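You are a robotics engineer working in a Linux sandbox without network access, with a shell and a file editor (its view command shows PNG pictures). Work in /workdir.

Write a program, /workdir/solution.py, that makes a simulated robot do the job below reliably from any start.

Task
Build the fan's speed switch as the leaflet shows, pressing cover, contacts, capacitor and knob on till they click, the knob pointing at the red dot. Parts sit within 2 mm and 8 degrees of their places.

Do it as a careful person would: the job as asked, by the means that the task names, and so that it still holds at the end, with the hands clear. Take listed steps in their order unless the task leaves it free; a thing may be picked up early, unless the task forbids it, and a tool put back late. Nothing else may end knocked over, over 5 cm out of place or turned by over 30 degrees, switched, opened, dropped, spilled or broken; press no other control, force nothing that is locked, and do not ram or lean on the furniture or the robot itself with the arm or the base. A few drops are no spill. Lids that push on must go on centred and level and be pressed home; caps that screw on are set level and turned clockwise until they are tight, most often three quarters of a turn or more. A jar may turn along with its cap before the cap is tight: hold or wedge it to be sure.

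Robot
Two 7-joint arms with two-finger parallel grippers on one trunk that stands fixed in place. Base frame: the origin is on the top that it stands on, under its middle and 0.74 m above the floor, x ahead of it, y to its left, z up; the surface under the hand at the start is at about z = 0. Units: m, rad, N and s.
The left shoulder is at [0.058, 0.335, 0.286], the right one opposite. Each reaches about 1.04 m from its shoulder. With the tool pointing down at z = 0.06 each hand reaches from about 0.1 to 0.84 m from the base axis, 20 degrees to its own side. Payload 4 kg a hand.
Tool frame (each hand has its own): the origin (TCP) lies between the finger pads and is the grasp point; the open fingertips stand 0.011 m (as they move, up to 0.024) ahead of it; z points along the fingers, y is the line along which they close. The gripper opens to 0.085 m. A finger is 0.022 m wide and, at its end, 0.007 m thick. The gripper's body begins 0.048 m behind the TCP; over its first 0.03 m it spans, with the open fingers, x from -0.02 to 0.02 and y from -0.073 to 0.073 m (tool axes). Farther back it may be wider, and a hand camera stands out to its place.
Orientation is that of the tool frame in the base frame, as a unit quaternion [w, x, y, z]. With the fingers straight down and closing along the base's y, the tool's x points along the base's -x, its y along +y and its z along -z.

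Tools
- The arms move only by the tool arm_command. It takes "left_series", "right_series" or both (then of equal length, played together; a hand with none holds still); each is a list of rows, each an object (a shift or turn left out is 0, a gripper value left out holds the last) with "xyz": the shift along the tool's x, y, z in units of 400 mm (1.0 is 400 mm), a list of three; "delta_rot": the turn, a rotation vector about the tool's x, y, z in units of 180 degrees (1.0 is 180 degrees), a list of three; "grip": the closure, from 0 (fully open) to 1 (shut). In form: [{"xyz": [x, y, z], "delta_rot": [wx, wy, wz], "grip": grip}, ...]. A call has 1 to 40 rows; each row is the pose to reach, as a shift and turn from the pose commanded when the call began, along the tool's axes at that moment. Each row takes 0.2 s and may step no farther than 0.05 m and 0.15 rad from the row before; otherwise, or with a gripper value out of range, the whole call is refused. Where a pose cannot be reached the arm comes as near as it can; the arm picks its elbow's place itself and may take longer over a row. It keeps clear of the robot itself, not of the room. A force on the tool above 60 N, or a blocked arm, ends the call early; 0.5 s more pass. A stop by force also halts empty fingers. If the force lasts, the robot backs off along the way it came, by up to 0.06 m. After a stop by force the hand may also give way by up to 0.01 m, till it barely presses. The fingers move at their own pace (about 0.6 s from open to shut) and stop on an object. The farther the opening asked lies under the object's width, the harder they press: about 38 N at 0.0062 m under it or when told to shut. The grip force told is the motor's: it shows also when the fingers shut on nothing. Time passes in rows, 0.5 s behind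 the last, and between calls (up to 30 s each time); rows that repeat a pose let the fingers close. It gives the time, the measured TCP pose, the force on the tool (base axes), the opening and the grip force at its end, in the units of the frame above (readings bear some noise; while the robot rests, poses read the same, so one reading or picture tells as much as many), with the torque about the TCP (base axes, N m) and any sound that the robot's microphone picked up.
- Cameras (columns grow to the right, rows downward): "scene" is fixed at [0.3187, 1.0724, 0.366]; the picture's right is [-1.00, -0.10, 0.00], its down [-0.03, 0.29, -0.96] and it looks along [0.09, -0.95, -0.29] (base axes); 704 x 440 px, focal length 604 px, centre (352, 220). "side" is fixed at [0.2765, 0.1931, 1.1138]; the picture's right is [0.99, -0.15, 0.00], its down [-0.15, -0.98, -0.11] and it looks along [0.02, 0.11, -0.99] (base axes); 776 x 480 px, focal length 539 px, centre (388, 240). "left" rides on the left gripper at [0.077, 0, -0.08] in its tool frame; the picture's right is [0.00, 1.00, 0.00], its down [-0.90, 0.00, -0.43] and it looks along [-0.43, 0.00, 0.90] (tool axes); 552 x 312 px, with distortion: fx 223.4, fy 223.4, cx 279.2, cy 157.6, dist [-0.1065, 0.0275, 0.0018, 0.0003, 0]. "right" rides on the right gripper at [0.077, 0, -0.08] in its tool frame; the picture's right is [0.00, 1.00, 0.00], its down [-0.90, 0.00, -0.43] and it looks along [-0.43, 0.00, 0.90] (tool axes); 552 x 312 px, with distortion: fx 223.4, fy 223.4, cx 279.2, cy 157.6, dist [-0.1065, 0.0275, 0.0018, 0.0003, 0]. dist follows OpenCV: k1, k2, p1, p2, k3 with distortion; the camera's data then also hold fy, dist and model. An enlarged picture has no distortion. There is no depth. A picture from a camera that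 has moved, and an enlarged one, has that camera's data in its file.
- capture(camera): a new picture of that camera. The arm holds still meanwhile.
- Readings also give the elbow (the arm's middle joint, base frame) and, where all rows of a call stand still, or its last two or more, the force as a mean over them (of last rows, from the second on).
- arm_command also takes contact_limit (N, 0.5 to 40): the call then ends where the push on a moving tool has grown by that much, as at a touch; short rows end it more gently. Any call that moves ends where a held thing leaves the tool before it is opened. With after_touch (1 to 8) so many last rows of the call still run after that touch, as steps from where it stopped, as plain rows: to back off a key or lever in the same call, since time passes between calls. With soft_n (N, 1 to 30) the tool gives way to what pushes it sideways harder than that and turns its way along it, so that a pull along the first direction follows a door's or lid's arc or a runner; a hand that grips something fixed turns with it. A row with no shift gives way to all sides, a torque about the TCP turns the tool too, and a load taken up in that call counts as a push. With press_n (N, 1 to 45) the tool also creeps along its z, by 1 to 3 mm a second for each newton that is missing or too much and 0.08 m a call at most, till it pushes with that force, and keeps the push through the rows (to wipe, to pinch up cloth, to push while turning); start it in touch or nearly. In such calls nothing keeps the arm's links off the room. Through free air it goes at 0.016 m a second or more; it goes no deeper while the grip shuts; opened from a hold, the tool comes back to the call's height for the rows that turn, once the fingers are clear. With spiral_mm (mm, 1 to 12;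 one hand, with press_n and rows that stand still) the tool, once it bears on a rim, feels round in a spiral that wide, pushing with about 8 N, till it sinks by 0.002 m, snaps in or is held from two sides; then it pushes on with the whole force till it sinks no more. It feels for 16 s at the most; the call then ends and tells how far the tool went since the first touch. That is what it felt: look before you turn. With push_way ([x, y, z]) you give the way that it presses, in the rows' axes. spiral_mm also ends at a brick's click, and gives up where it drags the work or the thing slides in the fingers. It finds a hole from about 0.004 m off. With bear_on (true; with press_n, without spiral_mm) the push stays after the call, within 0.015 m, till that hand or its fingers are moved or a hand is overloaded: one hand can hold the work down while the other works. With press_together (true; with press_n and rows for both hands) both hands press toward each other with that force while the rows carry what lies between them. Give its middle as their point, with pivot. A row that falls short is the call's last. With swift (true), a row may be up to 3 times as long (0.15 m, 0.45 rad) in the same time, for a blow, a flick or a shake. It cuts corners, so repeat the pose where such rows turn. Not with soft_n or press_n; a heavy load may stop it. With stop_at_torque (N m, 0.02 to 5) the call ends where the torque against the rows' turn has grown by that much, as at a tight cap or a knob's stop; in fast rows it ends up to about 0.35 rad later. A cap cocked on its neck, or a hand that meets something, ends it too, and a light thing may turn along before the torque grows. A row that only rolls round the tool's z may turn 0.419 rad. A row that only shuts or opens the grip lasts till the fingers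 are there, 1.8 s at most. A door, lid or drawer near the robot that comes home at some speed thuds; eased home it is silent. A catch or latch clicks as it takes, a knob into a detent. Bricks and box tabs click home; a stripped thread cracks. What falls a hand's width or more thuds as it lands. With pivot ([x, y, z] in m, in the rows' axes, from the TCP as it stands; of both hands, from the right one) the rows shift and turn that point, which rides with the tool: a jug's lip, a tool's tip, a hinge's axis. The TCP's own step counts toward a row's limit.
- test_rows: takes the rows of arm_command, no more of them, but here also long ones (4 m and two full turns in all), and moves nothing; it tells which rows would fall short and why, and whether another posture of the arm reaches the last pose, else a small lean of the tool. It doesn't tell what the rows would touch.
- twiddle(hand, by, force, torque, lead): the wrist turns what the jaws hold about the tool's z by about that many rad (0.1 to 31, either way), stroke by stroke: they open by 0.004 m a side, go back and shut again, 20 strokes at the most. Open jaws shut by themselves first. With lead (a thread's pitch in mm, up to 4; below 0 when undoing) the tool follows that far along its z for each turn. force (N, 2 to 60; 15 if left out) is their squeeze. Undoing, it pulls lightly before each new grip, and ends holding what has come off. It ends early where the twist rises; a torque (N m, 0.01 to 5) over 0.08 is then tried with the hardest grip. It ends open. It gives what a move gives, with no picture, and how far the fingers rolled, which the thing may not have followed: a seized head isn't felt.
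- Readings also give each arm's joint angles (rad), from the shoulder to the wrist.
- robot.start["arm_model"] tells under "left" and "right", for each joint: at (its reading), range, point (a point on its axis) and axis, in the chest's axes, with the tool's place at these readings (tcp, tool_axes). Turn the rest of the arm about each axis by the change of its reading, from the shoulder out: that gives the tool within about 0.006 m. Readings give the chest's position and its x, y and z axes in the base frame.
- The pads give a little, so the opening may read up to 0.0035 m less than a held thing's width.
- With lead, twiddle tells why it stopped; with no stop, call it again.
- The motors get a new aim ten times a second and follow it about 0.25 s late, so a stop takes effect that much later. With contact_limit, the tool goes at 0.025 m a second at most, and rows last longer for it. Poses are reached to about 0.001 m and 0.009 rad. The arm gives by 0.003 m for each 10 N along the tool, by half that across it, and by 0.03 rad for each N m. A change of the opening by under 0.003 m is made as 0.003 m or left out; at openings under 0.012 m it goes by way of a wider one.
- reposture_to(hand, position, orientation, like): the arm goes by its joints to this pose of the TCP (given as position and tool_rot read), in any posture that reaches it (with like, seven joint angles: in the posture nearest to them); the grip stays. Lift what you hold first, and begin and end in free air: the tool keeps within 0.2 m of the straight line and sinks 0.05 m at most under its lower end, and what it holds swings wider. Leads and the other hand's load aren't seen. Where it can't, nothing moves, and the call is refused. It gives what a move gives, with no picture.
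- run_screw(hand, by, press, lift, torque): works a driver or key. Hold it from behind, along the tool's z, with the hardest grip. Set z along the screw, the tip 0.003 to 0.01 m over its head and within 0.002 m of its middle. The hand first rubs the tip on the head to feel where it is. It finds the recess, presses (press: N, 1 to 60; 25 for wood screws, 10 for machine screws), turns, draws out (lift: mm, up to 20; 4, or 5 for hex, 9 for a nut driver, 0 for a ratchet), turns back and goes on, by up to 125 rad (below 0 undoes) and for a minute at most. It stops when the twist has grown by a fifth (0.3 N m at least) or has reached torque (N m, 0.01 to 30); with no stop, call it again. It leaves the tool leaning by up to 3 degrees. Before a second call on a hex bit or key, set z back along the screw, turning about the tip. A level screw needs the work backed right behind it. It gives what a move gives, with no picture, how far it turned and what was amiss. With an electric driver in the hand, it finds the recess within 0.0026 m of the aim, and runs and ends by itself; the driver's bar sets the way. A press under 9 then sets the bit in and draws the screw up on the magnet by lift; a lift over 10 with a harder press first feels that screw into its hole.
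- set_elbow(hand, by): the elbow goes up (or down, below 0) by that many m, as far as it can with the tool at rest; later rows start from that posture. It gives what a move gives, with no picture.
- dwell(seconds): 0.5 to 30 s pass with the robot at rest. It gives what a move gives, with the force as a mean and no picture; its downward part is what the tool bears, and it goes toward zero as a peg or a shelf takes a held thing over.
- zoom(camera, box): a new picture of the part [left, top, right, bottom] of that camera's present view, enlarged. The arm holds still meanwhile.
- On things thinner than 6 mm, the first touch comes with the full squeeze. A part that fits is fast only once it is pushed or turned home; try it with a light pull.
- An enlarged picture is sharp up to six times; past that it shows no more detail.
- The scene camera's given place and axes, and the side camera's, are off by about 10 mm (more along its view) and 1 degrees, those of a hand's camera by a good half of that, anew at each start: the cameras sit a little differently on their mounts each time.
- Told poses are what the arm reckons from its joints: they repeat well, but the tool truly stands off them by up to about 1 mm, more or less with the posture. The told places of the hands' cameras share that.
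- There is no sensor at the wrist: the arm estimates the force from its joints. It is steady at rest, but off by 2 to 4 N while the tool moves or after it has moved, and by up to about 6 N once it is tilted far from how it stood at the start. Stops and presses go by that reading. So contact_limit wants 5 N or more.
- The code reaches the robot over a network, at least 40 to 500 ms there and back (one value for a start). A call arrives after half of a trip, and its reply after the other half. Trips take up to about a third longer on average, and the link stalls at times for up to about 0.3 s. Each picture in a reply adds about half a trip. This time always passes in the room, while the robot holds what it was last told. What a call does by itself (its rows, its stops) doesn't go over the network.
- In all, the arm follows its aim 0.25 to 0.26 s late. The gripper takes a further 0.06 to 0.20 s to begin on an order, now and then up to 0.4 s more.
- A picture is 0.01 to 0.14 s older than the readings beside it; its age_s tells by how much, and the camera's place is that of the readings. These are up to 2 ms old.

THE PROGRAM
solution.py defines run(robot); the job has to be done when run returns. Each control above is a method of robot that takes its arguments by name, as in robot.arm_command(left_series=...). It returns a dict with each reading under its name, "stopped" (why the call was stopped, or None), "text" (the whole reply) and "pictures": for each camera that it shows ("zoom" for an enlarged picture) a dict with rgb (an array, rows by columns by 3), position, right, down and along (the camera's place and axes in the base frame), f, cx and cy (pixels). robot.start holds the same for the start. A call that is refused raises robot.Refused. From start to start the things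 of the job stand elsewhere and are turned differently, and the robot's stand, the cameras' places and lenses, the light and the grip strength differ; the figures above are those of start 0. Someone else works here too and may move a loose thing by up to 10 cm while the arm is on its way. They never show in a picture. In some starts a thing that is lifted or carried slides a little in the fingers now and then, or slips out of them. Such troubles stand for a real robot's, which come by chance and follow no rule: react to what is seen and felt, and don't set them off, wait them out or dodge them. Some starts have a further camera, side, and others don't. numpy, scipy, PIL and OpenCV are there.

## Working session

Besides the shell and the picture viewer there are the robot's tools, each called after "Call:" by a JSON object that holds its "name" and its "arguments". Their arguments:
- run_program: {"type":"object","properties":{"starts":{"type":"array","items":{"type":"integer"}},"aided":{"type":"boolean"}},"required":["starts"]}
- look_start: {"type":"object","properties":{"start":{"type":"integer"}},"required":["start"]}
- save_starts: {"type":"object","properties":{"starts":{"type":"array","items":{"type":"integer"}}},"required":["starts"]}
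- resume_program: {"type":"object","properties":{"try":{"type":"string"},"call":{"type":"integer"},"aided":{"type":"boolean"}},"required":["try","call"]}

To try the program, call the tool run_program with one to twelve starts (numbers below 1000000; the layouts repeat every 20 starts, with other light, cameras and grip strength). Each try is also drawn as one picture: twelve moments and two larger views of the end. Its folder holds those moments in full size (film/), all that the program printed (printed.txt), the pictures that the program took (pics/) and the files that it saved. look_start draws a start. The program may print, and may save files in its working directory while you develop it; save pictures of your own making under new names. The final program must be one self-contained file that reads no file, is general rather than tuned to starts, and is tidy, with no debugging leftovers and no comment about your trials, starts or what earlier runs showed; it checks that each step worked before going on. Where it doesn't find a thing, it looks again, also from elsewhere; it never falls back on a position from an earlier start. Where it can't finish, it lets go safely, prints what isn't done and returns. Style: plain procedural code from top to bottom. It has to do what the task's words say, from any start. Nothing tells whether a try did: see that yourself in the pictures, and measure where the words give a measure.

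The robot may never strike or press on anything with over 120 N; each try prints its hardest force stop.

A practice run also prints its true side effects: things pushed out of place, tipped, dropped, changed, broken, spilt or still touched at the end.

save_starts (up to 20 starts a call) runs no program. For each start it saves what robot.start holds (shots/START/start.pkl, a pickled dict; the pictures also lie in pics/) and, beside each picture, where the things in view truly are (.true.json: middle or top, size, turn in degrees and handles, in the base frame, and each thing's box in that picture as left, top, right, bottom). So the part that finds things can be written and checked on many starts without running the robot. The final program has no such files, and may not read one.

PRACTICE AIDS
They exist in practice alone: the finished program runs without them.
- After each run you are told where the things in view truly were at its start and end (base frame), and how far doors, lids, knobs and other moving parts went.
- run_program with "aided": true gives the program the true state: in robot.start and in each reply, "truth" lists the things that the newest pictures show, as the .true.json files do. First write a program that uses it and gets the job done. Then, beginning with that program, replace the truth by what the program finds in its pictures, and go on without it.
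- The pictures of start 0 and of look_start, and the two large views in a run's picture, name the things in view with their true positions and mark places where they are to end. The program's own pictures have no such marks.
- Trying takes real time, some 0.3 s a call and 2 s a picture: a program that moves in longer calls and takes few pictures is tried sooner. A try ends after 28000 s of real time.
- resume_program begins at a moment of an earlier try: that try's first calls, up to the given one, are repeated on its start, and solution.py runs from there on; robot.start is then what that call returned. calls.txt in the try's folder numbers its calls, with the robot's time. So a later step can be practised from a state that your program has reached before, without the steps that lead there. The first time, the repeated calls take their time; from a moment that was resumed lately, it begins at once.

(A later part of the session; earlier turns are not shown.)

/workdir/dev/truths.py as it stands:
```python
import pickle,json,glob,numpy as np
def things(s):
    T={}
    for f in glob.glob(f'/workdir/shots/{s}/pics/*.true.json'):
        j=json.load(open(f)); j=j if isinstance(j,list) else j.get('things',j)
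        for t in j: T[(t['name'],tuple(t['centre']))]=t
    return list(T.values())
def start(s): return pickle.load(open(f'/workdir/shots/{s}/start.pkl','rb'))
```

```bash
cd /workdir; cat dev/stage1.py; cat dev/lib.py dev/show.py
```

```text
import pickle
LOG=[]
def log(*a):
    with open('trace.txt','a') as f: print(*a,file=f)
np.set_printoptions(suppress=True,linewidth=200)
_send=send
def send(hand,poses,gap=None,touching=False,**o):
    s=_send(hand,poses,gap,touching,**o); r=now['reading']
    log('  send',len(poses),gap,o,'goal',np.round(poses[-1][:3,3]*1e3,1),'err',np.round((tool_pose(hand)[:3,3]-poses[-1][:3,3])*1e3,1),'F',r[hand+'_ft_force'],'open',r[hand+'_opening'],r[hand+'_finger_force'],s,[l for l in r['text'].split('\n') if not l.startswith(('left','right','chest','time'))],'t',r['time'])
    return s
_locate=locate
def locate(view,shape,guesses,shifts,step,spread,others=()):
    T,q=_locate(view,shape,guesses,shifts,step,spread,others)
    LOG.append(dict(view={k:v for k,v in view.items() if k!='tones'},shape=shape,T=T,q=q,others=list(others),tag=now.get('tag',''),guess=guesses[len(guesses)//2]))
    log('  locate#%d'%(len(LOG)-1),now.get('tag'),'q %.2f'%q,'d',np.round(difference(guesses[len(guesses)//2],T)*1e3,1))
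    return T,q
def corners(kind,T):
    w,d,h=KINDS[kind]['size']; return apply(T,np.array([(x*w/2,y*d/2,z*h) for x in(-1,1) for y in(-1,1) for z in(0,1)])*MM)
def placed(): return [(KINDS[k]['shape'],now['foot']@P) for k,P in now['placed']]
def sight_foot(hand,around,margin,others=(),span=2e-3):
    v=look_at(hand,around,margin); T=now['foot']; now['tag']='foot'
    T,q=locate(v,FITTINGS,[T],grid((span,0,0),(0,span,0),.5e-3),.5e-3,(2e-3,2e-3,1e-3,3e-3,3e-3,.01),[v['fingers'],*placed(),*others])
    return T,q
def run(robot):
    begin(robot); hand='left'
    now['mount'][hand]=nudged(CAMERA_MOUNT,np.load('/workdir/dev/cal1.npy'))
    now['foot']=upright(.3463,.219,0,-2.2787); fy=yaw_of(now['foot'])
    try:
        done=list(PRE)
        for i in done: now['placed'].append((STEPS[i][0],pose(np.array(STEPS[i][1])*MM)))
        if not done: reposture(hand,pointing_down((.4,.3,.2),fy+np.pi))
        for i,(kind,place,entry,click) in enumerate(STEPS):
            if i in done: continue
            K=KINDS[kind]; log('=====',i,kind)
            travel(hand,now['aim'][hand])
            tr=robot.capture(camera='side')['truth']
            t=[t for t in tr if kind.split()[0] in t['name'] and t['foot_top_z'][0]<.01][0]
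            P=upright(*t['centre'][:2],TRAY_FLOOR,np.radians(t['yaw'])); w=K['width']*MM
            off=np.pi if K['across']==1 else -np.pi/2
            def grasp(P): return pointing_down(P[:3,3]+UP*(K['tip']*MM+finger_reach(w)),yaw_of(P)+off)
            gap=min(w+.012,.085)
            travel(hand,raised(grasp(P),.05),gap=gap)
            v=look_at(hand,corners(kind,P),.008); now['tag']=kind+' tray'
            P,q=locate(v,K['shape'],[P],grid((3e-3,0,0),(0,3e-3,0),.5e-3),.5e-3,(3e-3,3e-3,.3e-3,1e-3,1e-3,.03 if K['period'] else 1e-4),[v['fingers']])
            if q<.3:
                log('moved?'); tr=robot.capture(camera='side')['truth']
                t=[t for t in tr if kind.split()[0] in t['name'] and t['foot_top_z'][0]<.01][0]; P=upright(*t['centre'][:2],TRAY_FLOOR,np.radians(t['yaw']))
                travel(hand,raised(grasp(P),.05),gap=gap); v=look_at(hand,corners(kind,P),.008)
                P,q=locate(v,K['shape'],[P],grid((3e-3,0,0),(0,3e-3,0),.5e-3),.5e-3,(3e-3,3e-3,.3e-3,1e-3,1e-3,.03 if K['period'] else 1e-4),[v['fingers']])
            P=upright(*P[:2,3],TRAY_FLOOR,yaw_of(P)); G=grasp(P)
            slide(hand,raised(G,.025)); slide(hand,G,pace=.005,contact_limit=10)
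            v=look_at(hand,corners(kind,P),.005); now['tag']=kind+' between'
            P2,q=locate(v,K['shape'],[P],grid((2e-3,0,0),(0,2e-3,0),.5e-3),.5e-3,(3e-3,3e-3,.3e-3,1e-3,1e-3,.03 if K['period'] else 1e-4),[v['fingers']])
            set_fingers(hand,0,True)
            H=inverse(v['tool'])@P2; H0=inverse(G)@P; H0[0,3],H0[2,3]=H[0,3],H[2,3]; H=H0
            goal=now['foot']@pose(np.array(place)*MM); lift=(entry-place[2])*MM
            hover=raised(goal,lift+.005)@inverse(H)
            travel(hand,hover,below=H[2,3])
            for k in range(2):
                v=look_at(hand,corners(kind,tool_pose(hand)@H),.004); now['tag']=kind+' held'
                T=v['tool']@H; sp=np.abs(H[:3,:3].T)@[1e-3,.3e-3,.5e-3]; sr=np.abs(H[:3,:3].T)@[3e-3,.01,3e-3 if kind!='knob' else .03]
                T,q=locate(v,K['shape'],[T],grid(v['tool'][:3,0]*1.5e-3,v['tool'][:3,2]*.5e-3,.5e-3),.5e-3,np.r_[sp,sr],[v['fingers']])
                H=inverse(v['tool'])@T; log('   H',np.round(difference(inverse(H0),inverse(H))*1e3,2))
                F,q=sight_foot(hand,np.r_[apply(now['foot'],[[0,0,.024]]),[goal[:3,3]]],.035,[(K['shape'],T)])
                now['foot']=upright(*F[:3,3],yaw_of(F)); goal=now['foot']@pose(np.array(place)*MM)
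                log('   lateral now',np.round(difference(goal,T)*1e3,2))
                if k==0: slide(hand,raised(goal,lift+.002)@inverse(H))
            now['clicked']=False
            end=raised(goal,-.001)@inverse(H)
            slide(hand,raised(goal,lift+.0015)@inverse(H))
            slide(hand,end,pace=.002,contact_limit=10,touching=True)
            log('   height',np.round(difference(goal,tool_pose(hand)@H)*1e3,1))
            if click:
                for f in (20,30,40):
                    if now['clicked']: break
                    send(hand,[now['aim'][hand]]*6,press_n=f)
                    log('   height',np.round(difference(goal,tool_pose(hand)@H)*1e3,1),now['clicked'])
            v=look_at(hand,corners(kind,goal),.008); now['tag']=kind+' in'; LOG.append(dict(view={k:x for k,x in v.items() if k!='tones'},shape=K['shape'],T=v['tool']@H,q=0,others=[v['fingers']],tag='in',guess=goal))
            set_fingers(hand,w+(.003 if kind=='contact' else .006),True)
            slide(hand,raised(now['aim'][hand],.045),pace=.01)
            tr=robot.capture(camera='side')['truth']; log('   TRUTH',[(t['name'],t['centre'],t['foot_top_z'],t['yaw'],t['tilt']) for t in tr if (kind.split()[0] in t['name'] and t['foot_top_z'][0]>.01) or 'foot' in t['name']],'goal',np.round(goal[:3,3],4))
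            v=look_at(hand,corners(kind,goal),.008); now['tag']=kind+' placed'
            T,q=locate(v,K['shape'],[goal],grid((1e-3,0,0),(0,0,2e-3),.5e-3),.5e-3,(1e-3,1e-3,2e-3,1e-2,1e-2,.03),[v['fingers'],*placed(),(FITTINGS,now['foot'])])
            now['placed'].append((kind,pose(np.array(place)*MM)))
    finally:
        pickle.dump(LOG,open('log.pkl','wb'))
import glob,pickle,sys,time
sys.path.insert(0,'/workdir/dev')
for _f in sorted(glob.glob('/workdir/src/p*.py')): exec(compile(open(_f).read(),_f,'exec'))
from truths import things,start
np.set_printoptions(precision=3,suppress=True,linewidth=200)
def draw(view,shape,T,others=(),k=1,img=None,col=(0,255,255),count=600):
    if img is None: img=cv2.resize(view['rgb'][...,::-1],None,fx=k,fy=k,interpolation=cv2.INTER_CUBIC)
    pts=edge_points(view,shape,T,others,count)
    for u in project(view,apply(T,pts['at']))[0]:
        cv2.circle(img,tuple(np.round(((u+.5)*k-.5)*16).astype(int)),9,col,-1,cv2.LINE_AA,4)
    return img
def tile(ims,cols,name='/workdir/dev/m.png'):
    h=max(i.shape[0] for i in ims); w=max(i.shape[1] for i in ims)
    ims=[np.pad(i,((0,h-i.shape[0]),(0,w-i.shape[1]),(0,0))) for i in ims]
    while len(ims)%cols: ims.append(np.zeros_like(ims[0]))
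    cv2.imwrite(name,np.vstack([np.hstack(ims[i:i+cols]) for i in range(0,len(ims),cols)]))
def label(im,t):
    im=np.ascontiguousarray(im); cv2.putText(im,str(t),(3,12),0,0.45,(255,0,255),1); return im
def retone(v):
    v['tones']=cv2.GaussianBlur(v['rgb'].astype(np.float32),(0,0),0.7); return v
def load(run):
    L=pickle.load(open(sorted(glob.glob(f'/workdir/runs/{run}/log.pkl') or glob.glob(f'/workdir/runs/{run}*/log.pkl'))[0],'rb'))
    sh=lambda n:FITTINGS if n=='FITTINGS' else FOOT if n=='FOOT' else KINDS[n]['shape']
    for l in L:
        v=l['view']; v['rgb']=cv2.imdecode(v['jpg'],1); retone(v); v['fingers']=(finger_shape(v['opening'],.4),v['tool'])
        l['name']=l['shape']; l['shape']=sh(l['shape']) if l['shape'] else None; l['others']=[v['fingers']]+[(sh(n),P) for n,P in l['others']]
    return L
NAMES={'blue switch key':'blue key','red switch key':'red key','white switch key':'white key','yellow switch key':'yellow key','capacitor':'capacitor','contact block':'contact','key spring':'spring','latch bar':'latch bar','switch cover':'cover','timer knob':'knob'}
def true_parts(s):
    out=[]
    for k in (s%20,s%20+100,s%20+220,s%20+340):
        for t in things(k):
            if t['name'] in NAMES and not any(np.linalg.norm(T[:2,3]-t['centre'][:2])<.01 for _,T in out): out.append((NAMES[t['name']],upright(*t['centre'][:2],TRAY_FLOOR,np.radians(t['yaw']))))
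    return out
def mosaics(pat='01[46]_*'):
    import os
    for d in sorted(glob.glob('/workdir/runs/'+pat)):
        run=os.path.basename(d)
        for i,l in enumerate(load(run)):
            if l['tag']=='mosaic': yield run,i,l
exec(open('/workdir/dev/lib.py').read())
# show.py cols scale run:idx,idx ... [raw]
cols=int(sys.argv[1]); k=float(sys.argv[2]); raw='raw' in sys.argv; ims=[]
for a in sys.argv[3:]:
    if a=='raw': continue
    run,idx=a.split(':'); L=load(run)
    idx=[i for i,l in enumerate(L) if l['tag']==idx] if idx[0].isalpha() else eval('['+idx+']')
    for i in idx:
        l=L[i]; im=draw(l['view'],l['shape'],l['T'],l['others'],k=k) if l['shape'] is not None and not raw else cv2.resize(l['view']['rgb'][...,::-1],None,fx=k,fy=k,interpolation=cv2.INTER_AREA if k<1 else cv2.INTER_CUBIC)
        ims.append(label(im,f"{run}:{i} {l['tag']} {l['q']:.2f}"))
tile(ims,cols)
```

```bash
cd /workdir; ls runs/008_start0 runs/008_start0/film; cat runs/008_start0/trace.txt | cut -c1-260 | head -120
```

```text
runs/008_start0:
calls.txt
film
film.png
log.pkl
pics
printed.txt
solution.py
trace.txt

runs/008_start0/film:
00_0s.png
01_34s.png
02_53s.png
03_79s.png
04_103s.png
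05_131s.png
06_156s.png
07_194s.png
08_246s.png
09_311s.png
10_364s.png
11_430s.png
===== 0 latch bar
  send 2 None {} goal [400.  300.4 200.3] err [0. 0. 0.] F [0.8, 1.2, 0.9] open 0.0851 0.1 None [] t 15.0
  send 11 0.0144 {} goal [622.  343.   84.5] err [-0.2 -0.9 -0.8] F [0.9, 0.6, 1.6] open 0.0141 0.0 None [] t 18.3
  locate#0 latch bar tray q 0.77 d [ 2.   0.3 -0.  -0.  -0.  -5.3]
  send 2 None {} goal [621.3 341.1  59.5] err [-0.5 -0.5 -0.4] F [0.3, 0.2, 1.6] open 0.0141 0.0 None [] t 20.0
  send 6 None {'contact_limit': 10} goal [621.3 341.1  34.5] err [-0.2 -0.2 -0.6] F [-0.2, -0.9, 1.7] open 0.0141 0.0 None [] t 21.9
  locate#1 latch bar between q 0.79 d [-1.2  0.3 -0.   0.  -0.   4. ]
  send 3 0 {} goal [621.3 341.1  34.4] err [ 0.  -0.3 -0.2] F [0.1, -0.9, 1.7] open 0.0026 32.5 None [] t 23.9
  send 18 None {} goal [328.9 230.9  62.9] err [-0.5  0.2  0.5] F [1.6, -0.3, 1.4] open 0.0026 32.6 None [] t 28.2
  locate#2 latch bar held q 0.85 d [-0.2 -0.  -0.6 -0.3  0.8  0.2]
   H [ 0.19  0.01 -0.56  0.33  0.84  0.19]
  locate#3 foot q 0.88 d [-0.4 -0.1  0.  -0.3 -0.9  0.4]
   lateral now [ 0.85 -0.26  9.17 -0.38 -4.64 -2.05]
  send 2 None {} goal [328.9 231.2  60.5] err [-0.2 -0.3  0.7] F [1.7, -0.7, 2.0] open 0.0026 32.2 None [] t 30.1
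  locate#4 latch bar held q 0.86 d [-0.2  0.1 -0.4 -0.3  1.1  0.4]
   H [ 0.33  0.16 -0.94  0.67  1.9   0.58]
  locate#5 foot q 0.86 d [ 0.1  0.1 -0.1 -0.2 -0.7  0. ]
   lateral now [ 0.58  0.06  6.33 -0.65 -3.41 -1.44]
  send 2 None {} goal [328.7 231.   60.2] err [-0.  -0.1  1. ] F [1.4, -0.9, 2.0] open 0.0026 32.4 None [] t 32.0
  send 5 None {'contact_limit': 10} goal [328.7 231.   53.7] err [0.4 0.3 0.4] F [1.9, -0.6, 2.6] open 0.0026 32.1 None [] t 33.7
   height [-0.4  0.1 -0.7 -0.5 -2.6 -2.6]
  send 3 0.0084 {} goal [328.7 231.   53.7] err [0.4 0.3 0.4] F [1.1, -1.1, 2.0] open 0.008 0.0 None [] t 35.3
  send 6 None {} goal [328.7 231.   98.7] err [-0.1  0.5  0.7] F [1.1, -0.9, 0.3] open 0.008 0.0 None [] t 37.3
   TRUTH [('weighted fan foot', [0.346, 0.22, 0.025], [0.0, 0.05], -131.0, 0), ('latch bar', [0.331, 0.233, 0.032], [0.024, 0.04], -131.0, 0)] goal [0.3305 0.2329 0.0239]
  locate#7 latch bar placed q 0.82 d [ 0.8 -0.2  0.8 -1.5 -2.2  0.3]
===== 1 spring
  send 5 None {} goal [328.7 231.1  98.8] err [-0.   0.4  0.6] F [1.1, -0.8, 1.7] open 0.008 0.1 None [] t 39.7
  send 13 0.024 {} goal [536.  464.   82.7] err [0.2 0.3 0.1] F [0.6, 1.5, 0.9] open 0.024 0.0 None [] t 43.4
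  locate#8 spring tray q 0.60 d [ 0.2 -0.3  0.   0.   0.   0. ]
  send 2 None {} goal [535.6 463.9  57.7] err [-0.   0.1 -0.5] F [-0.1, -0.1, 0.7] open 0.024 0.0 None [] t 44.9
  send 6 None {'contact_limit': 10} goal [535.6 463.9  32.7] err [-0.1  0.6 -0.6] F [-0.1, 0.4, 0.7] open 0.024 0.1 None [] t 46.8
  locate#9 spring between q 0.60 d [ 1.  -0.4  0.1  0.   0.   0. ]
  send 3 0 {} goal [535.6 464.   32.6] err [ 0.1  0.5 -0.2] F [-0.3, 0.8, 0.8] open 0.0122 37.6 None [] t 48.7
  send 16 None {} goal [338.3 278.9  82.5] err [-0.6  0.8 -0.6] F [0.2, -1.3, 2.1] open 0.0122 38.1 None [] t 52.6
  locate#10 spring held q 0.68 d [-1.5 -0.  -0.8  0.3 -2.   0. ]
   H [ 1.52 -0.04 -0.79 -0.27 -2.    0.  ]
  locate#11 foot q 0.84 d [ 0.1 -0.   0.2 -0.1 -0.2  0.2]
   lateral now [-1.32 -0.84 29.61 -0.57 -2.6   3.45]
  send 2 None {} goal [337.3 277.6  80.4] err [-0.6  0.3  0.1] F [1.2, -0.6, 1.9] open 0.0122 37.7 None [] t 54.4
  locate#12 spring held q 0.69 d [-0.5  0.  -0.6 -0.2 -2.3  0. ]
   H [ 2.06 -0.   -1.37 -0.06 -4.33  0.02]
  locate#13 foot q 0.86 d [ 0.1 -0.  -0.1 -0.1 -0.2 -0.3]
   lateral now [ 0.21 -0.49 27.61 -0.61 -4.76  3.56]
  send 2 None {} goal [336.8 277.2  80.5] err [0.  0.8 0.1] F [1.2, -0.5, 2.0] open 0.0122 38.2 None [] t 56.3
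  send 16 None {'contact_limit': 10} goal [336.8 277.2  52. ] err [0.5 0.7 0.3] F [4.4, 1.1, 3.7] open 0.0122 37.6 None [] t 60.2
   height [-0.9  0.  -0.6  4.4  0.3 -1.3]
  send 3 0.018000000000000002 {} goal [336.8 277.2  52. ] err [-0.4  0.  -0.2] F [0.4, 0.5, 1.1] open 0.0182 0.1 None [] t 62.0
  send 6 None {} goal [336.8 277.2  97. ] err [ 0.3  0.1 -0.4] F [1.0, -0.9, -1.0] open 0.0182 0.0 None [] t 63.9
   TRUTH [('weighted fan foot', [0.346, 0.22, 0.025], [0.0, 0.05], -131.0, 0), ('key spring', [0.338, 0.278, 0.031], [0.024, 0.037], -136.0, 0)] goal [0.3375 0.278  0.024 ]
  locate#15 spring placed q 0.69 d [ 0.4  0.1 -0.5  1.4 -0.6 -0.5]
===== 2 spring
  send 5 None {} goal [336.8 277.2  96.9] err [-0.   0.  -0.6] F [0.6, -0.8, 1.2] open 0.0182 0.1 None [] t 66.3
  send 11 0.024 {} goal [515.  426.   82.7] err [ 0.2  0.2 -0.3] F [0.6, -1.2, 1.3] open 0.0243 0.0 None [] t 69.6
  locate#16 spring tray q 0.63 d [ 0.8  0.1 -0.  -0.   0.  -0. ]
  send 2 None {} goal [514.7 425.3  57.7] err [ 0.4 -0.3  0. ] F [0.6, -0.8, 2.8] open 0.0243 0.1 None [] t 71.1
  send 7 None {'contact_limit': 10} goal [514.7 425.3  32.7] err [ 0.  -0.1  0. ] F [0.6, -0.8, 2.1] open 0.0243 0.2 None [] t 73.2
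  locate#17 spring between q 0.60 d [-0.3 -0.2 -0.1 -0.  -0.  -0. ]
  send 3 0 {} goal [514.7 425.3  32.7] err [ 0.2 -0.1  0.2] F [0.5, -0.4, 2.0] open 0.0122 37.8 None [] t 75.2
  send 16 None {} goal [320.2 257.8  83.6] err [-0.4 -0.3 -0.5] F [0.2, -0.7, 1.3] open 0.0122 38.4 None [] t 79.2
  locate#18 spring held q 0.69 d [-0.8 -0.1 -0.8 -0.1 -7.1  0. ]
   H [ 0.99 -0.07 -0.82  0.1  -7.13  0.  ]
  locate#19 foot q 0.87 d [-0.   0.  -0.1 -0.3 -0.5 -0.2]
   lateral now [ 0.29 -0.36 29.9  -2.09 -5.47  4.  ]
  send 2 None {} goal [319.7 257.   81.3] err [0.  0.5 0.2] F [0.2, -0.7, 1.5] open 0.0122 37.6 None [] t 81.0
  locate#20 spring held q 0.62 d [-0.2 -0.  -0.2  0.  -3.3 -0. ]
   H [  1.3   -0.1   -1.03   0.06 -10.41  -0.01]
  locate#21 foot q 0.88 d [-0.1 -0.3 -0.1 -0.2 -0.4  0. ]
   lateral now [-0.09 -0.17 27.75  1.1  -5.14 -1.25]
  send 2 None {} goal [319.4 257.   80.9] err [0.5 0.5 0.5] F [0.1, -0.7, 1.4] open 0.0122 37.8 None [] t 82.9
  send 16 None {'contact_limit': 10} goal [319.4 257.   52.4] err [ 0.2  0.2 25. ] F [0.3, -0.8, 1.6] open 0.0122 37.8 stopped in row 6 (left hand): the force on the tool changed by as much as was asked; the commanded pose now lies on the row's line, as far al
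   height [-0.2  0.1 23.9  2.4 -5.  -3. ]
  send 3 0.018000000000000002 {} goal [319.6 257.2  77.4] err [-0.1  0.   0. ] F [0.3, -1.0, 0.9] open 0.0182 0.1 None [] t 86.6
  send 6 None {} goal [319.6 257.2 122.4] err [-0.7 -0.7 -0.1] F [0.5, -0.2, -0.9] open 0.0182 0.1 None [] t 88.5
   TRUTH [('weighted fan foot', [0.346, 0.22, 0.025], [0.0, 0.05], -131.0, 0), ('key spring', [0.338, 0.278, 0.031], [0.024, 0.037], -136.0, 0), ('key spring', [0.321, 0.258, 0.031], [0.024, 0.037], -143.0, 0)] goal [0.3205 0.2585 0.0238]
  locate#23 spring placed q 0.79 d [-0.5  1.  -1.7  5.6 -3.1  0.3]
===== 3 spring
  send 2 None {} goal [318.9 256.5 122.3] err [0.1 0.  0. ] F [0.7, -0.3, -1.0] open 0.0182 0.0 None [] t 90.4
  send 10 0.024 {} goal [494.  387.   82.7] err [0.2 0.7 0.7] F [0.2, -0.3, 0.5] open 0.0243 0.1 None [] t 93.5
  locate#24 spring tray q 0.62 d [ 0.7 -0.2 -0.  -0.   0.   0. ]
  send 2 None {} goal [493.5 386.5  57.7] err [-0.2  0.6  0.7] F [-0.7, -0.4, 1.5] open 0.0243 0.1 None [] t 94.9
  send 7 None {'contact_limit': 10} goal [493.5 386.5  32.7] err [-0.1  0.9  0.4] F [0.7, -0.5, 2.6] open 0.0243 0.1 None [] t 97.1
  locate#25 spring between q 0.60 d [ 0.9 -0.4  0.   0.   0.   0. ]
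  send 3 0 {} goal [493.5 386.7  32.8] err [-0.   0.7  0.5] F [1.0, -0.6, 2.6] open 0.0122 37.6 None [] t 99.0
  send 15 None {} goal [304.4 239.7  83.6] err [0.2 0.  0.4] F [0.7, -0.4, 2.4] open 0.0122 37.5 None [] t 102.8
  locate#26 spring held q 0.70 d [-0.9 -0.1  0.   0.2 -4.4  0. ]
   H [ 1.05 -0.12  0.   -0.21 -4.44  0.01]
  locate#27 foot q 0.88 d [-0.2  0.3  0.1 -0.2 -0.5  0.4]
   lateral now [-0.57 -0.31 31.33 -0.8  -1.22  3.49]
  send 2 None {} goal [304.2 238.7  80.7] err [ 0.1 -0.1  0.1] F [0.6, -0.2, 2.1] open 0.0122 37.7 None [] t 104.6
  locate#28 spring held q 0.70 d [-0.8  0.1 -0.9 -0.1 -4.8 -0. ]
   H [ 1.96 -0.05 -0.93 -0.14 -9.2  -0.  ]
  locate#29 foot q 0.88 d [ 0.2 -0.1 -0.  -0.2 -0.4 -0.1]
   lateral now [-0.25  0.31 27.34 -0.81 -5.84  3.78]
  send 2 None {} goal [303.3 238.   81.1] err [ 1.1  0.5 -0.2] F [0.4, -0.3, 2.1] open 0.0122 37.2 None [] t 106.5
  send 16 None {'contact_limit': 10} goal [303.3 238.   52.6] err [0.4 0.6 0.9] F [0.2, -0.2, 2.2] open 0.0122 37.8 None [] t 110.5
   height [-0.8 -0.  -0.1  3.4  2.5  1.3]
  send 3 0.018000000000000002 {} goal [303.3 238.   52.6] err [-0.4  0.5  0.1] F [0.6, -0.4, 2.1] open 0.0182 0.2 None [] t 112.3
  send 6 None {} goal [303.3 238.   97.6] err [0.2 0.2 0.7] F [0.3, 0.9, -1.7] open 0.0182 0.0 None [] t 114.3
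   TRUTH [('weighted fan foot', [0.346, 0.22, 0.025], [0.0, 0.05], -131.0, 0), ('key spring', [0.338, 0.278, 0.031], [0.024, 0.037], -136.0, 0), ('key spring', [0.321, 0.258, 0.031], [0.024, 0.037], -143.0, 0), ('key spring', [0.304, 0.238, 0.031], [0.024, 0.0
  locate#31 spring placed q 0.60 d [-0.3  0.6 -0.5  6.2  0.6  0.6]
===== 4 spring
  send 5 None {} goal [303.3 238.   97.7] err [0.1 0.2 0.4] F [0.3, 0.0, 0.2] open 0.0182 0.1 None [] t 116.7
  send 10 0.024 {} goal [473.  348.   82.7] err [0.4 0.2 0.3] F [0.4, -1.8, 1.8] open 0.0243 0.1 None [] t 119.7
  locate#32 spring tray q 0.63 d [ 0.2 -0.1 -0.1 -0.   0.   0. ]
  send 2 None {} goal [472.8 347.9  57.7] err [-0.4  0.   0.6] F [-0.7, 0.2, 0.7] open 0.0243 0.0 None [] t 121.2
  send 7 None {'contact_limit': 10} goal [472.8 347.9  32.7] err [ 0.  -0.4 -0.1] F [0.5, -0.2, 1.0] open 0.0243 0.0 None [] t 123.3
  locate#33 spring between q 0.62 d [ 0.2  0.  -0.   0.   0.   0. ]
  send 3 0 {} goal [472.8 347.8  32.7] err [ 0.2 -0.2  0.1] F [0.3, -0.1, 1.0] open 0.0122 37.3 None [] t 125.4
  send 15 None {} goal [286.5 218.4  83.4] err [-0.1 -0.5  0.5] F [1.3, -0.6, 2.1] open 0.0122 37.5 None [] t 129.1
  locate#34 spring held q 0.69 d [-0.9 -0.  -0.8  0.  -4.4  0. ]
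   H [ 1.02 -0.05 -0.83 -0.   -4.39  0.  ]
  locate#35 foot q 0.83 d [-0.2  0.   0.  -0.2 -0.5  0.5]
   lateral now [-0.07  0.24 30.52  0.21 -3.2   0.52]
  send 2 None {} goal [286.1 217.8  81.3] err [-0.3  0.   0. ] F [1.1, -0.1, 1.7] open 0.0122 38.0 None [] t 131.1
  locate#36 spring held q 0.56 d [ 1.2 -0.1  0.5  0.  -1.3  0. ]
   H [-0.12 -0.11 -0.29 -0.01 -5.72  0.01]
  locate#37 foot q 0.83 d [-0.1 -0.3  0.  -0.2 -0.4  0.1]
   lateral now [ 1.71 -0.02 28.64  0.14 -4.52  0.4 ]
  send 2 None {} goal [286.7 218.8  80.3] err [-0.   0.2  0. ] F [1.1, -1.1, 0.8] open 0.0122 37.8 None [] t 133.0
  send 16 None {'contact_limit': 10} goal [286.7 218.8  51.8] err [ 0.5 -0.4  0.8] F [0.1, -1.6, 4.4] open 0.0122 37.9 None [] t 136.9
```

View /workdir/start0/pics/000_side.png

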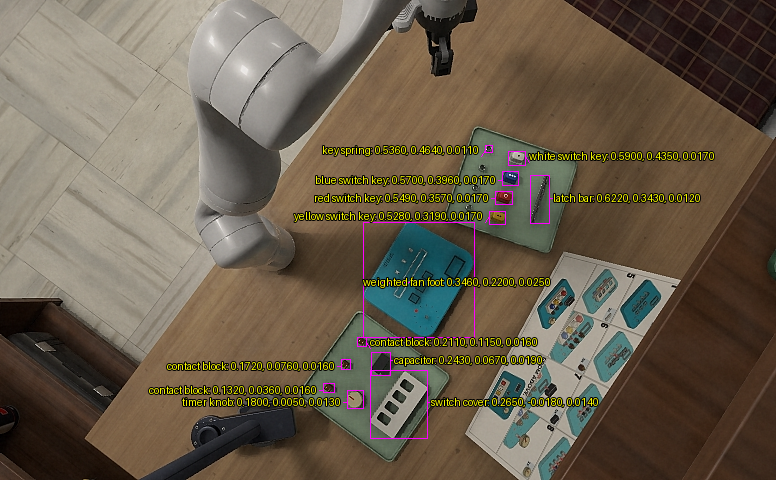

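```bash
cd /workdir; cat runs/008_start0/trace.txt | cut -c1-200 | sed -n '230,420p' | grep -v "^  send [0-9]* None {} goal" | cut -c1-190
```

```text
  send 6 None {'contact_limit': 10} goal [264.6 -18.   33.4] err [-0.  -0.  -0.8] F [0.7, -0.3, 2.4] open 0.0691 0.0 None [] t 249.5
  locate#73 cover between q 0.91 d [-0.3  0.1 -0.4  0.  -0.2 -0.1]
  send 3 0 {} goal [264.6 -18.   33.3] err [-0.1  0.2 -0. ] F [0.5, -0.9, 1.7] open 0.0573 36.9 None [] t 251.4
  locate#74 cover held q 0.91 d [ 0.3 -0.  -0.5  0.  -0.2 -1.7]
   H [-0.26 -0.03 -0.54 -0.03 -0.17 -1.72]
  locate#75 foot q 0.83 d [ 0.1 -0.1  0.  -0.2 -0.2  0.5]
   lateral now [ 0.61  0.06 42.47 -1.07 -0.07  0.64]
  locate#76 cover held q 0.91 d [ 0.  -0.   0.   0.1 -0.2 -0.9]
   H [-0.3  -0.04 -0.52 -0.15 -0.32 -2.63]
  locate#77 foot q 0.86 d [ 0.1 -0.2 -0.1 -0.2 -0.3 -0.4]
   lateral now [-0.11 -0.4  39.83 -1.21 -0.63  0.09]
  send 22 None {'contact_limit': 10} goal [318.  243.2  52.2] err [0.2 0.1 2.5] F [1.7, 0.0, 8.7] open 0.0573 37.7 None [] t 264.0
   height [-0.2  0.1  1.5 -0.7 -2.1 -1.5]
  send 6 None {'press_n': 20} goal [318.  243.2  52.2] err [0.9 0.  2.4] F [0.7, 0.6, 19.8] open 0.0573 38.2 None [] t 265.9
   height [-0.6  0.7  1.4 -0.7 -2.1 -1.5] False
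  send 6 None {'press_n': 30} goal [318.9 243.2  54.6] err [-0.5  0.5 -1.2] F [0.6, 2.0, 28.1] open 0.0573 37.6 None ['heard: snap'] t 267.8
   height [-0.7 -0.   0.2  0.2 -0.3 -1.5] False
  send 6 None {'press_n': 40} goal [318.4 243.7  53.4] err [ 0.  -0.1 -0.5] F [-0.9, 3.0, 38.3] open 0.0573 37.7 None [] t 269.7
   height [-0.7  0.1 -0.3  1.8  3.3 -1.5] False
  send 3 0.063 {} goal [318.4 243.6  52.9] err [-0.1  0.   0. ] F [2.4, 0.2, 2.2] open 0.0634 0.1 None [] t 272.0
   TRUTH [('weighted fan foot', [0.346, 0.22, 0.025], [0.0, 0.05], -131.0, 0), ('switch cover', [0.319, 0.244, 0.034], [0.024, 0.044], -131.0, 0)] goal [0.3181 0.2434 0.0238]
  locate#79 cover placed q 0.93 d [ 0.1  0.4  0.   0.6 -0.7  1.1]
===== 10 contact
  send 16 0.024 {} goal [211.  115.   88.7] err [0.9 0.1 0.7] F [0.1, 0.3, 0.5] open 0.024 0.1 None [] t 280.7
  locate#80 contact tray q 0.82 d [-0.1 -0.  -0.  -0.1  0.1  2.8]
  send 7 None {'contact_limit': 10} goal [211.1 115.1  38.7] err [ 0.2 -0.  -0.1] F [1.1, 0.6, 1.5] open 0.024 0.1 None [] t 284.3
  locate#81 contact between q 0.80 d [ 0.1 -0.1  0.  -0.   0.1  1. ]
  send 3 0 {} goal [211.1 115.1  38.7] err [ 0.3 -0.2  0. ] F [1.3, 0.6, 1.5] open 0.0122 37.9 None [] t 286.4
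  locate#82 contact held q 0.63 d [ 0.1 -0.8 -0.6  1.7  0.6  0.5]
   H [ 0.81 -0.15 -0.59 -0.57 -1.67  0.47]
  locate#83 foot q 0.89 d [ 0.2  0.3  0.1  0.3  0.1 -0.6]
   lateral now [ 0.09 -0.99 11.51  4.99  0.95  4.58]
  locate#84 contact held q 0.66 d [-0.1  0.1  0.1  2.2  0.5  0.7]
   H [ 0.81 -0.04 -0.53 -1.11 -3.89  1.21]
  locate#85 foot q 0.88 d [ 0.1 -0.2 -0.   0.3  0.1 -0. ]
   lateral now [0.48 0.74 8.6  7.03 1.12 5.36]
  send 6 None {'contact_limit': 10} goal [363.8 221.   57.7] err [0.1 0.2 6.3] F [0.1, -0.1, 1.2] open 0.0122 37.8 stopped in row 5 (left hand): the force on the tool changed by as much as w
   height [-0.1 -0.1  5.3  0.8 -2.2 -1.4]
  send 6 None {'press_n': 20} goal [363.9 221.2  64. ] err [ 0.1  0.2 -0.2] F [-3.1, 2.3, 19.2] open 0.0122 38.0 None [] t 297.5
   height [-0.3 -0.   5.   3.4 -3.3  0.5] False
  send 6 None {'press_n': 30} goal [364.  221.4  63.8] err [ 0.1  0.  -0.6] F [-5.4, 4.5, 30.0] open 0.0122 37.8 None [] t 299.4
   height [-0.4 -0.1  4.5  0.8 -2.1  0.5] False
  send 6 None {'press_n': 40} goal [364.1 221.4  63.2] err [ 0.4 -0.6 -3.4] F [-5.4, 3.6, 38.5] open 0.0122 38.6 None [] t 301.4
   height [-0.3  0.8  1.   6.5 -0.1  0.5] False
  send 3 0.015 {} goal [364.5 220.8  59.8] err [ 0.   0.  -0.1] F [-0.7, 0.3, 1.8] open 0.0147 0.1 None [] t 303.7
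   TRUTH [('weighted fan foot', [0.346, 0.22, 0.025], [0.0, 0.05], -131.0, 0), ('contact block', [0.363, 0.222, 0.037], [0.025, 0.049], -132.0, 0)] goal [0.3628 0.2218 0.0238]
  locate#87 contact placed q 0.82 d [  0.    0.1   2.2  -4.3   0.3 -10.1]
===== 11 contact
  send 11 0.024 {} goal [172.   76.   88.7] err [ 0.5  0.1 -0.2] F [0.6, 1.0, 1.3] open 0.024 0.1 None [] t 311.2
  locate#88 contact tray q 0.81 d [ 0.8 -0.   0.  -0.1  0.   3.5]
  send 7 None {'contact_limit': 10} goal [171.4  75.4  38.7] err [ 0.2 -0.2  0.1] F [1.3, 0.2, 2.0] open 0.024 0.1 None [] t 314.8
  locate#89 contact between q 0.81 d [ 0.1 -0.4  0.1 -0.   0.   3. ]
  send 3 0 {} goal [171.4  75.4  38.7] err [ 0.3 -0.2 -0. ] F [1.4, 0.2, 1.9] open 0.0122 37.9 None [] t 316.6
  locate#90 contact held q 0.74 d [-0.1 -0.1  0.4 -6.1  0.  -0. ]
   H [-0.14  0.05  0.35 -0.02  6.06 -0.01]
  locate#91 foot q 0.86 d [-0.2  0.1 -0.   0.4  0.2 -0.1]
   lateral now [ 0.92  0.04 11.88 -3.2  -0.5   5.07]
  locate#92 contact held q 0.75 d [-0.  -0.1 -0.3  2.4  0.4  0. ]
   H [ 0.09  0.07  0.1  -0.44  3.67  0.02]
  locate#93 foot q 0.84 d [ 0.1 -0.2  0.1  0.4  0.2  0.1]
   lateral now [ 0.87  0.24  8.07 -1.62 -0.38 -3.64]
  send 6 None {'contact_limit': 10} goal [346.3 201.8  57.4] err [ 0.4 -0.4  6.4] F [1.4, -0.5, 1.9] open 0.0122 37.5 stopped in row 5 (left hand): the force on the tool changed by as much a
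   height [-0.   0.5  5.4 -1.8  1.1 -3.3]
  send 6 None {'press_n': 20} goal [346.7 201.4  63.8] err [ 0.   0.  -0.1] F [-1.6, 0.8, 20.5] open 0.0122 37.5 None [] t 327.6
   height [ 0.   0.6  5.3  0.8 -0.  -2.6] False
  send 6 None {'press_n': 30} goal [346.7 201.4  63.7] err [ 0.   0.1 -0.1] F [-3.5, 1.2, 30.9] open 0.0122 38.0 None [] t 329.5
   height [-0.   0.6  5.2  3.3 -1.2 -2.6] False
  send 6 None {'press_n': 40} goal [346.7 201.5  63.6] err [ 0.5 -0.5 -3.6] F [-3.5, 2.5, 39.8] open 0.0122 38.1 None [] t 331.5
   height [-0.   1.4  1.6  7.1  0.2 -2.6] False
  send 3 0.015 {} goal [347.2 201.   60. ] err [ 0.   0.3 -0.3] F [1.2, -0.4, 1.0] open 0.0147 0.1 None [] t 333.8
   TRUTH [('weighted fan foot', [0.346, 0.22, 0.025], [0.0, 0.05], -131.0, 0), ('contact block', [0.364, 0.222, 0.037], [0.025, 0.049], -130.0, 0), ('contact block', [0.347, 0.203, 0.037], [
  locate#95 contact placed q 0.81 d [-0.1 -0.1  2.  -2.7 -0.9  4.1]
===== 12 contact
  send 12 0.024 {} goal [132.   36.   88.7] err [ 0.9  0.  -1.2] F [1.2, -0.5, 0.9] open 0.024 0.0 None [] t 341.4
  locate#96 contact tray q 0.81 d [ 0.1 -0.2  0.1 -0.   0.1  2.7]
  send 6 None {'contact_limit': 10} goal [131.8  36.   38.7] err [ 0.6 -0.6 -1.1] F [1.0, 0.3, 0.4] open 0.024 0.1 None [] t 344.8
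  locate#97 contact between q 0.82 d [ 0.3 -0.   0.  -0.   0.   2.2]
  send 3 0 {} goal [131.9  35.9  38.5] err [ 0.5 -0.7 -0.7] F [0.9, 0.2, 0.3] open 0.0122 37.7 None [] t 346.9
  locate#98 contact held q 0.77 d [-0.1 -0.4 -0.1 -1.   0.  -0.1]
   H [ 0.36  0.07 -0.15 -0.01  1.03 -0.12]
  locate#99 foot q 0.81 d [ 0.2 -0.  -0.1  0.3  0.1 -0.4]
   lateral now [ 0.78  0.41 11.87  3.39  3.26  2.79]
  locate#100 contact held q 0.76 d [ 0.  -0.1 -0.1  1.2  0.  -0.2]
   H [ 0.46  0.06 -0.26 -0.06 -0.15 -0.3 ]
  locate#101 foot q 0.85 d [-0.3  0.3  0.1  0.3  0.2  0.5]
   lateral now [0.77 0.39 8.9  4.54 3.43 2.35]
  send 6 None {'contact_limit': 10} goal [330.1 181.6  56.6] err [ 0.  -0.7  6.7] F [1.1, 0.1, 3.2] open 0.0122 38.5 stopped in row 5 (left hand): the force on the tool changed by as much as
   height [0.4 0.6 5.7 3.2 3.3 0.7]
  send 6 None {'press_n': 20} goal [330.1 180.9  63.3] err [-0.1  0.1 -0.1] F [-1.4, 1.9, 19.7] open 0.0122 37.4 None [] t 358.1
   height [0.4 0.5 5.6 5.1 4.  2.5] False
  send 6 None {'press_n': 30} goal [330.  181.   63.2] err [0.  0.1 0. ] F [-3.0, 3.3, 30.4] open 0.0122 38.2 None [] t 360.1
   height [0.4 0.4 5.6 5.8 2.1 2.5] False
  send 6 None {'press_n': 40} goal [330.  181.1  63.2] err [ 0.6  0.  -2.6] F [-4.4, 4.0, 38.4] open 0.0122 38.2 None [] t 362.0
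   height [-0.   1.   3.   7.7  2.8  2.5] False
  send 3 0.015 {} goal [330.6 181.1  60.6] err [ 0.  -0.2 -0.1] F [0.8, -0.4, 2.3] open 0.0147 0.0 None [] t 364.4
   TRUTH [('weighted fan foot', [0.346, 0.22, 0.025], [0.0, 0.05], -131.0, 0), ('contact block', [0.364, 0.222, 0.037], [0.025, 0.049], -130.0, 0), ('contact block', [0.347, 0.203, 0.037], [
  locate#103 contact placed q 0.83 d [ 0.2 -0.2  1.7 -4.3 -1.8 -3.3]
===== 13 capacitor
  send 16 0.032 {} goal [243.   67.   91.5] err [-0.4  0.4  0.3] F [1.1, 0.0, 1.0] open 0.032 0.1 None [] t 373.0
  locate#104 capacitor tray q 0.87 d [ 0.7 -0.3 -0.2 -0.  -0.   2.6]
  send 7 None {'contact_limit': 10} goal [242.3  66.7  41.5] err [-0.6  0.2  0.4] F [1.5, -0.8, 2.6] open 0.0317 0.0 None [] t 376.5
  locate#105 capacitor between q 0.86 d [-0.5 -0.1 -0.2  0.   0.1  0.4]
  send 3 0 {} goal [242.2  66.7  41.6] err [-0.5  0.1  0.6] F [1.6, -0.8, 2.7] open 0.0198 38.4 None [] t 378.4
  locate#106 capacitor held q 0.85 d [-0.2  0.1 -0.3  1.6  2.5  1.4]
   H [ 0.06  0.03 -0.26 -1.65  2.5   1.4 ]
  locate#107 foot q 0.80 d [-0.2  0.2  0.3  0.  -0.1  0.5]
   lateral now [ 0.57  0.55 12.16  0.59  2.22 -2.14]
  locate#108 capacitor held q 0.86 d [ 0.1 -0.   0.1  1.4 -0.5  1. ]
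   H [ 0.02 -0.03 -0.19 -3.03  2.    2.41]
  locate#109 foot q 0.84 d [ 0.1 -0.1  0.   0.  -0.   0.2]
   lateral now [ 0.67  0.63 10.23  1.6   1.86 -1.2 ]
  send 7 None {'contact_limit': 10} goal [419.3 229.   61.1] err [0.4 0.2 5.3] F [1.4, 0.2, -0.6] open 0.0198 37.7 stopped in row 7 (left hand): the force on the tool changed by as much as w
   height [-0.6  0.1  4.3 -0.6  3.7 -1.1]
  send 6 None {'press_n': 20} goal [419.7 229.2  66.4] err [ 0.1  0.2 -4.3] F [-2.6, 1.0, 18.2] open 0.0198 38.1 None ['heard: snap'] t 390.0
   height [-0.7  0.1  0.  -1.4  1.9 -1.1] False
  send 6 None {'press_n': 30} goal [419.8 229.4  62.1] err [0. 0. 0.] F [-5.5, 1.9, 29.9] open 0.0198 37.0 None [] t 391.9
   height [-0.7  0.1  0.  -1.4  1.9 -1.1] False
  send 6 None {'press_n': 40} goal [419.8 229.4  62.1] err [0. 0. 0.] F [-7.6, 2.6, 39.3] open 0.0198 37.9 None [] t 393.9
   height [-0.8  0.2  0.   1.2  2.8 -3. ] False
  send 3 0.026000000000000002 {} goal [419.8 229.4  62.1] err [0.  0.1 0. ] F [1.0, -0.4, 2.2] open 0.0256 0.0 None [] t 396.1
   TRUTH [('weighted fan foot', [0.346, 0.22, 0.025], [0.0, 0.05], -131.0, 0), ('capacitor', [0.42, 0.23, 0.039], [0.024, 0.053], -131.0, 0)] goal [0.42   0.2299 0.0242]
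  locate#111 capacitor placed q 0.92 d [ 0.   0.2  0.1  0.8 -3.8 -2.3]
===== 14 knob
  send 14 0.0435 {} goal [180.    5.   82.8] err [ 0.4  0.  -0.9] F [1.4, -0.7, 2.5] open 0.0435 0.1 None [] t 404.3
  locate#112 knob tray q 0.72 d [ 0.8  0.2 -0.2  0.  -0.1 -9.3]
  send 6 None {'contact_limit': 10} goal [179.6   4.3  32.8] err [ 0.4 -0.4 -0.4] F [2.0, 0.0, 2.9] open 0.0435 0.1 None [] t 407.7
  locate#113 knob between q 0.72 d [ 0.   0.1 -0.3  0.  -0.1 -5.7]
  send 3 0 {} goal [179.7   4.2  32.7] err [ 0.1 -0.5 -0.2] F [1.8, -0.3, 2.4] open 0.032 38.1 None [] t 409.8
  locate#114 knob held q 0.73 d [-0.3  0.  -0.5 -0.1 -2.9  1. ]
   H [ 0.33  0.01 -0.47  0.08 -2.87  1.01]
  locate#115 foot q 0.82 d [-0.2 -0.2 -0.6  0.1 -1.  -0. ]
   lateral now [-0.03  0.57 18.05  2.89 -2.15 -2.72]
  locate#116 knob held q 0.74 d [-0.4  0.  -0.3 -0.   4.4 -2.9]
   H [ 0.57  0.01 -0.81  0.11  1.49 -1.92]
  locate#117 foot q 0.87 d [-0.1 -0.1 -0.   0.4 -1.   0.3]
   lateral now [ 0.3   0.3  14.34  2.9   2.11 -5.9 ]
  send 9 None {'contact_limit': 10} goal [346.7 141.4  51.9] err [ 0.3 -0.2  2.6] F [0.7, -0.1, 9.2] open 0.032 37.4 None [] t 420.0
   height [-0.1  0.5  1.6  3.4  4.3  1.4]
  send 6 None {'press_n': 20} goal [346.7 141.4  51.9] err [0.3 0.2 1.6] F [-1.2, 1.2, 17.9] open 0.032 38.0 None ['heard: snap'] t 421.9
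   height [-0.4  0.2  0.6  1.6  5.1  1.4] False
  send 6 None {'press_n': 30} goal [347.  141.6  53.5] err [ 0.  -0.2 -1. ] F [-2.8, 2.2, 29.1] open 0.032 38.4 None [] t 423.8
   height [-0.3  0.3 -0.4  3.4  4.3  1.4] False
  send 6 None {'press_n': 40} goal [347.  141.4  52.5] err [-0.3  0.1 -4.7] F [1.6, 0.2, 1.8] open 0.032 38.6 stopped in row 5 (left hand): the force on the tool passed its limit at 60 N (th
   height [-0.1  0.  -5.1  2.5  2.5  1.4] False
  send 3 0.0375 {} goal [346.7 141.5  47.8] err [0. 0. 0.] F [1.9, 0.4, 0.8] open 0.0378 0.0 None ['stops so far: 1, the hardest at 60 N'] t 427.2
   TRUTH [('weighted fan foot', [0.346, 0.22, 0.025], [0.0, 0.05], -131.0, 0), ('timer knob', [0.348, 0.142, 0.034], [0.025, 0.044], -129.0, 0)] goal [0.3475 0.1423 0.0236]
  locate#119 knob placed q 0.78 d [ 0.7  0.1  1.2 -0.2  1.7  1.9]
```

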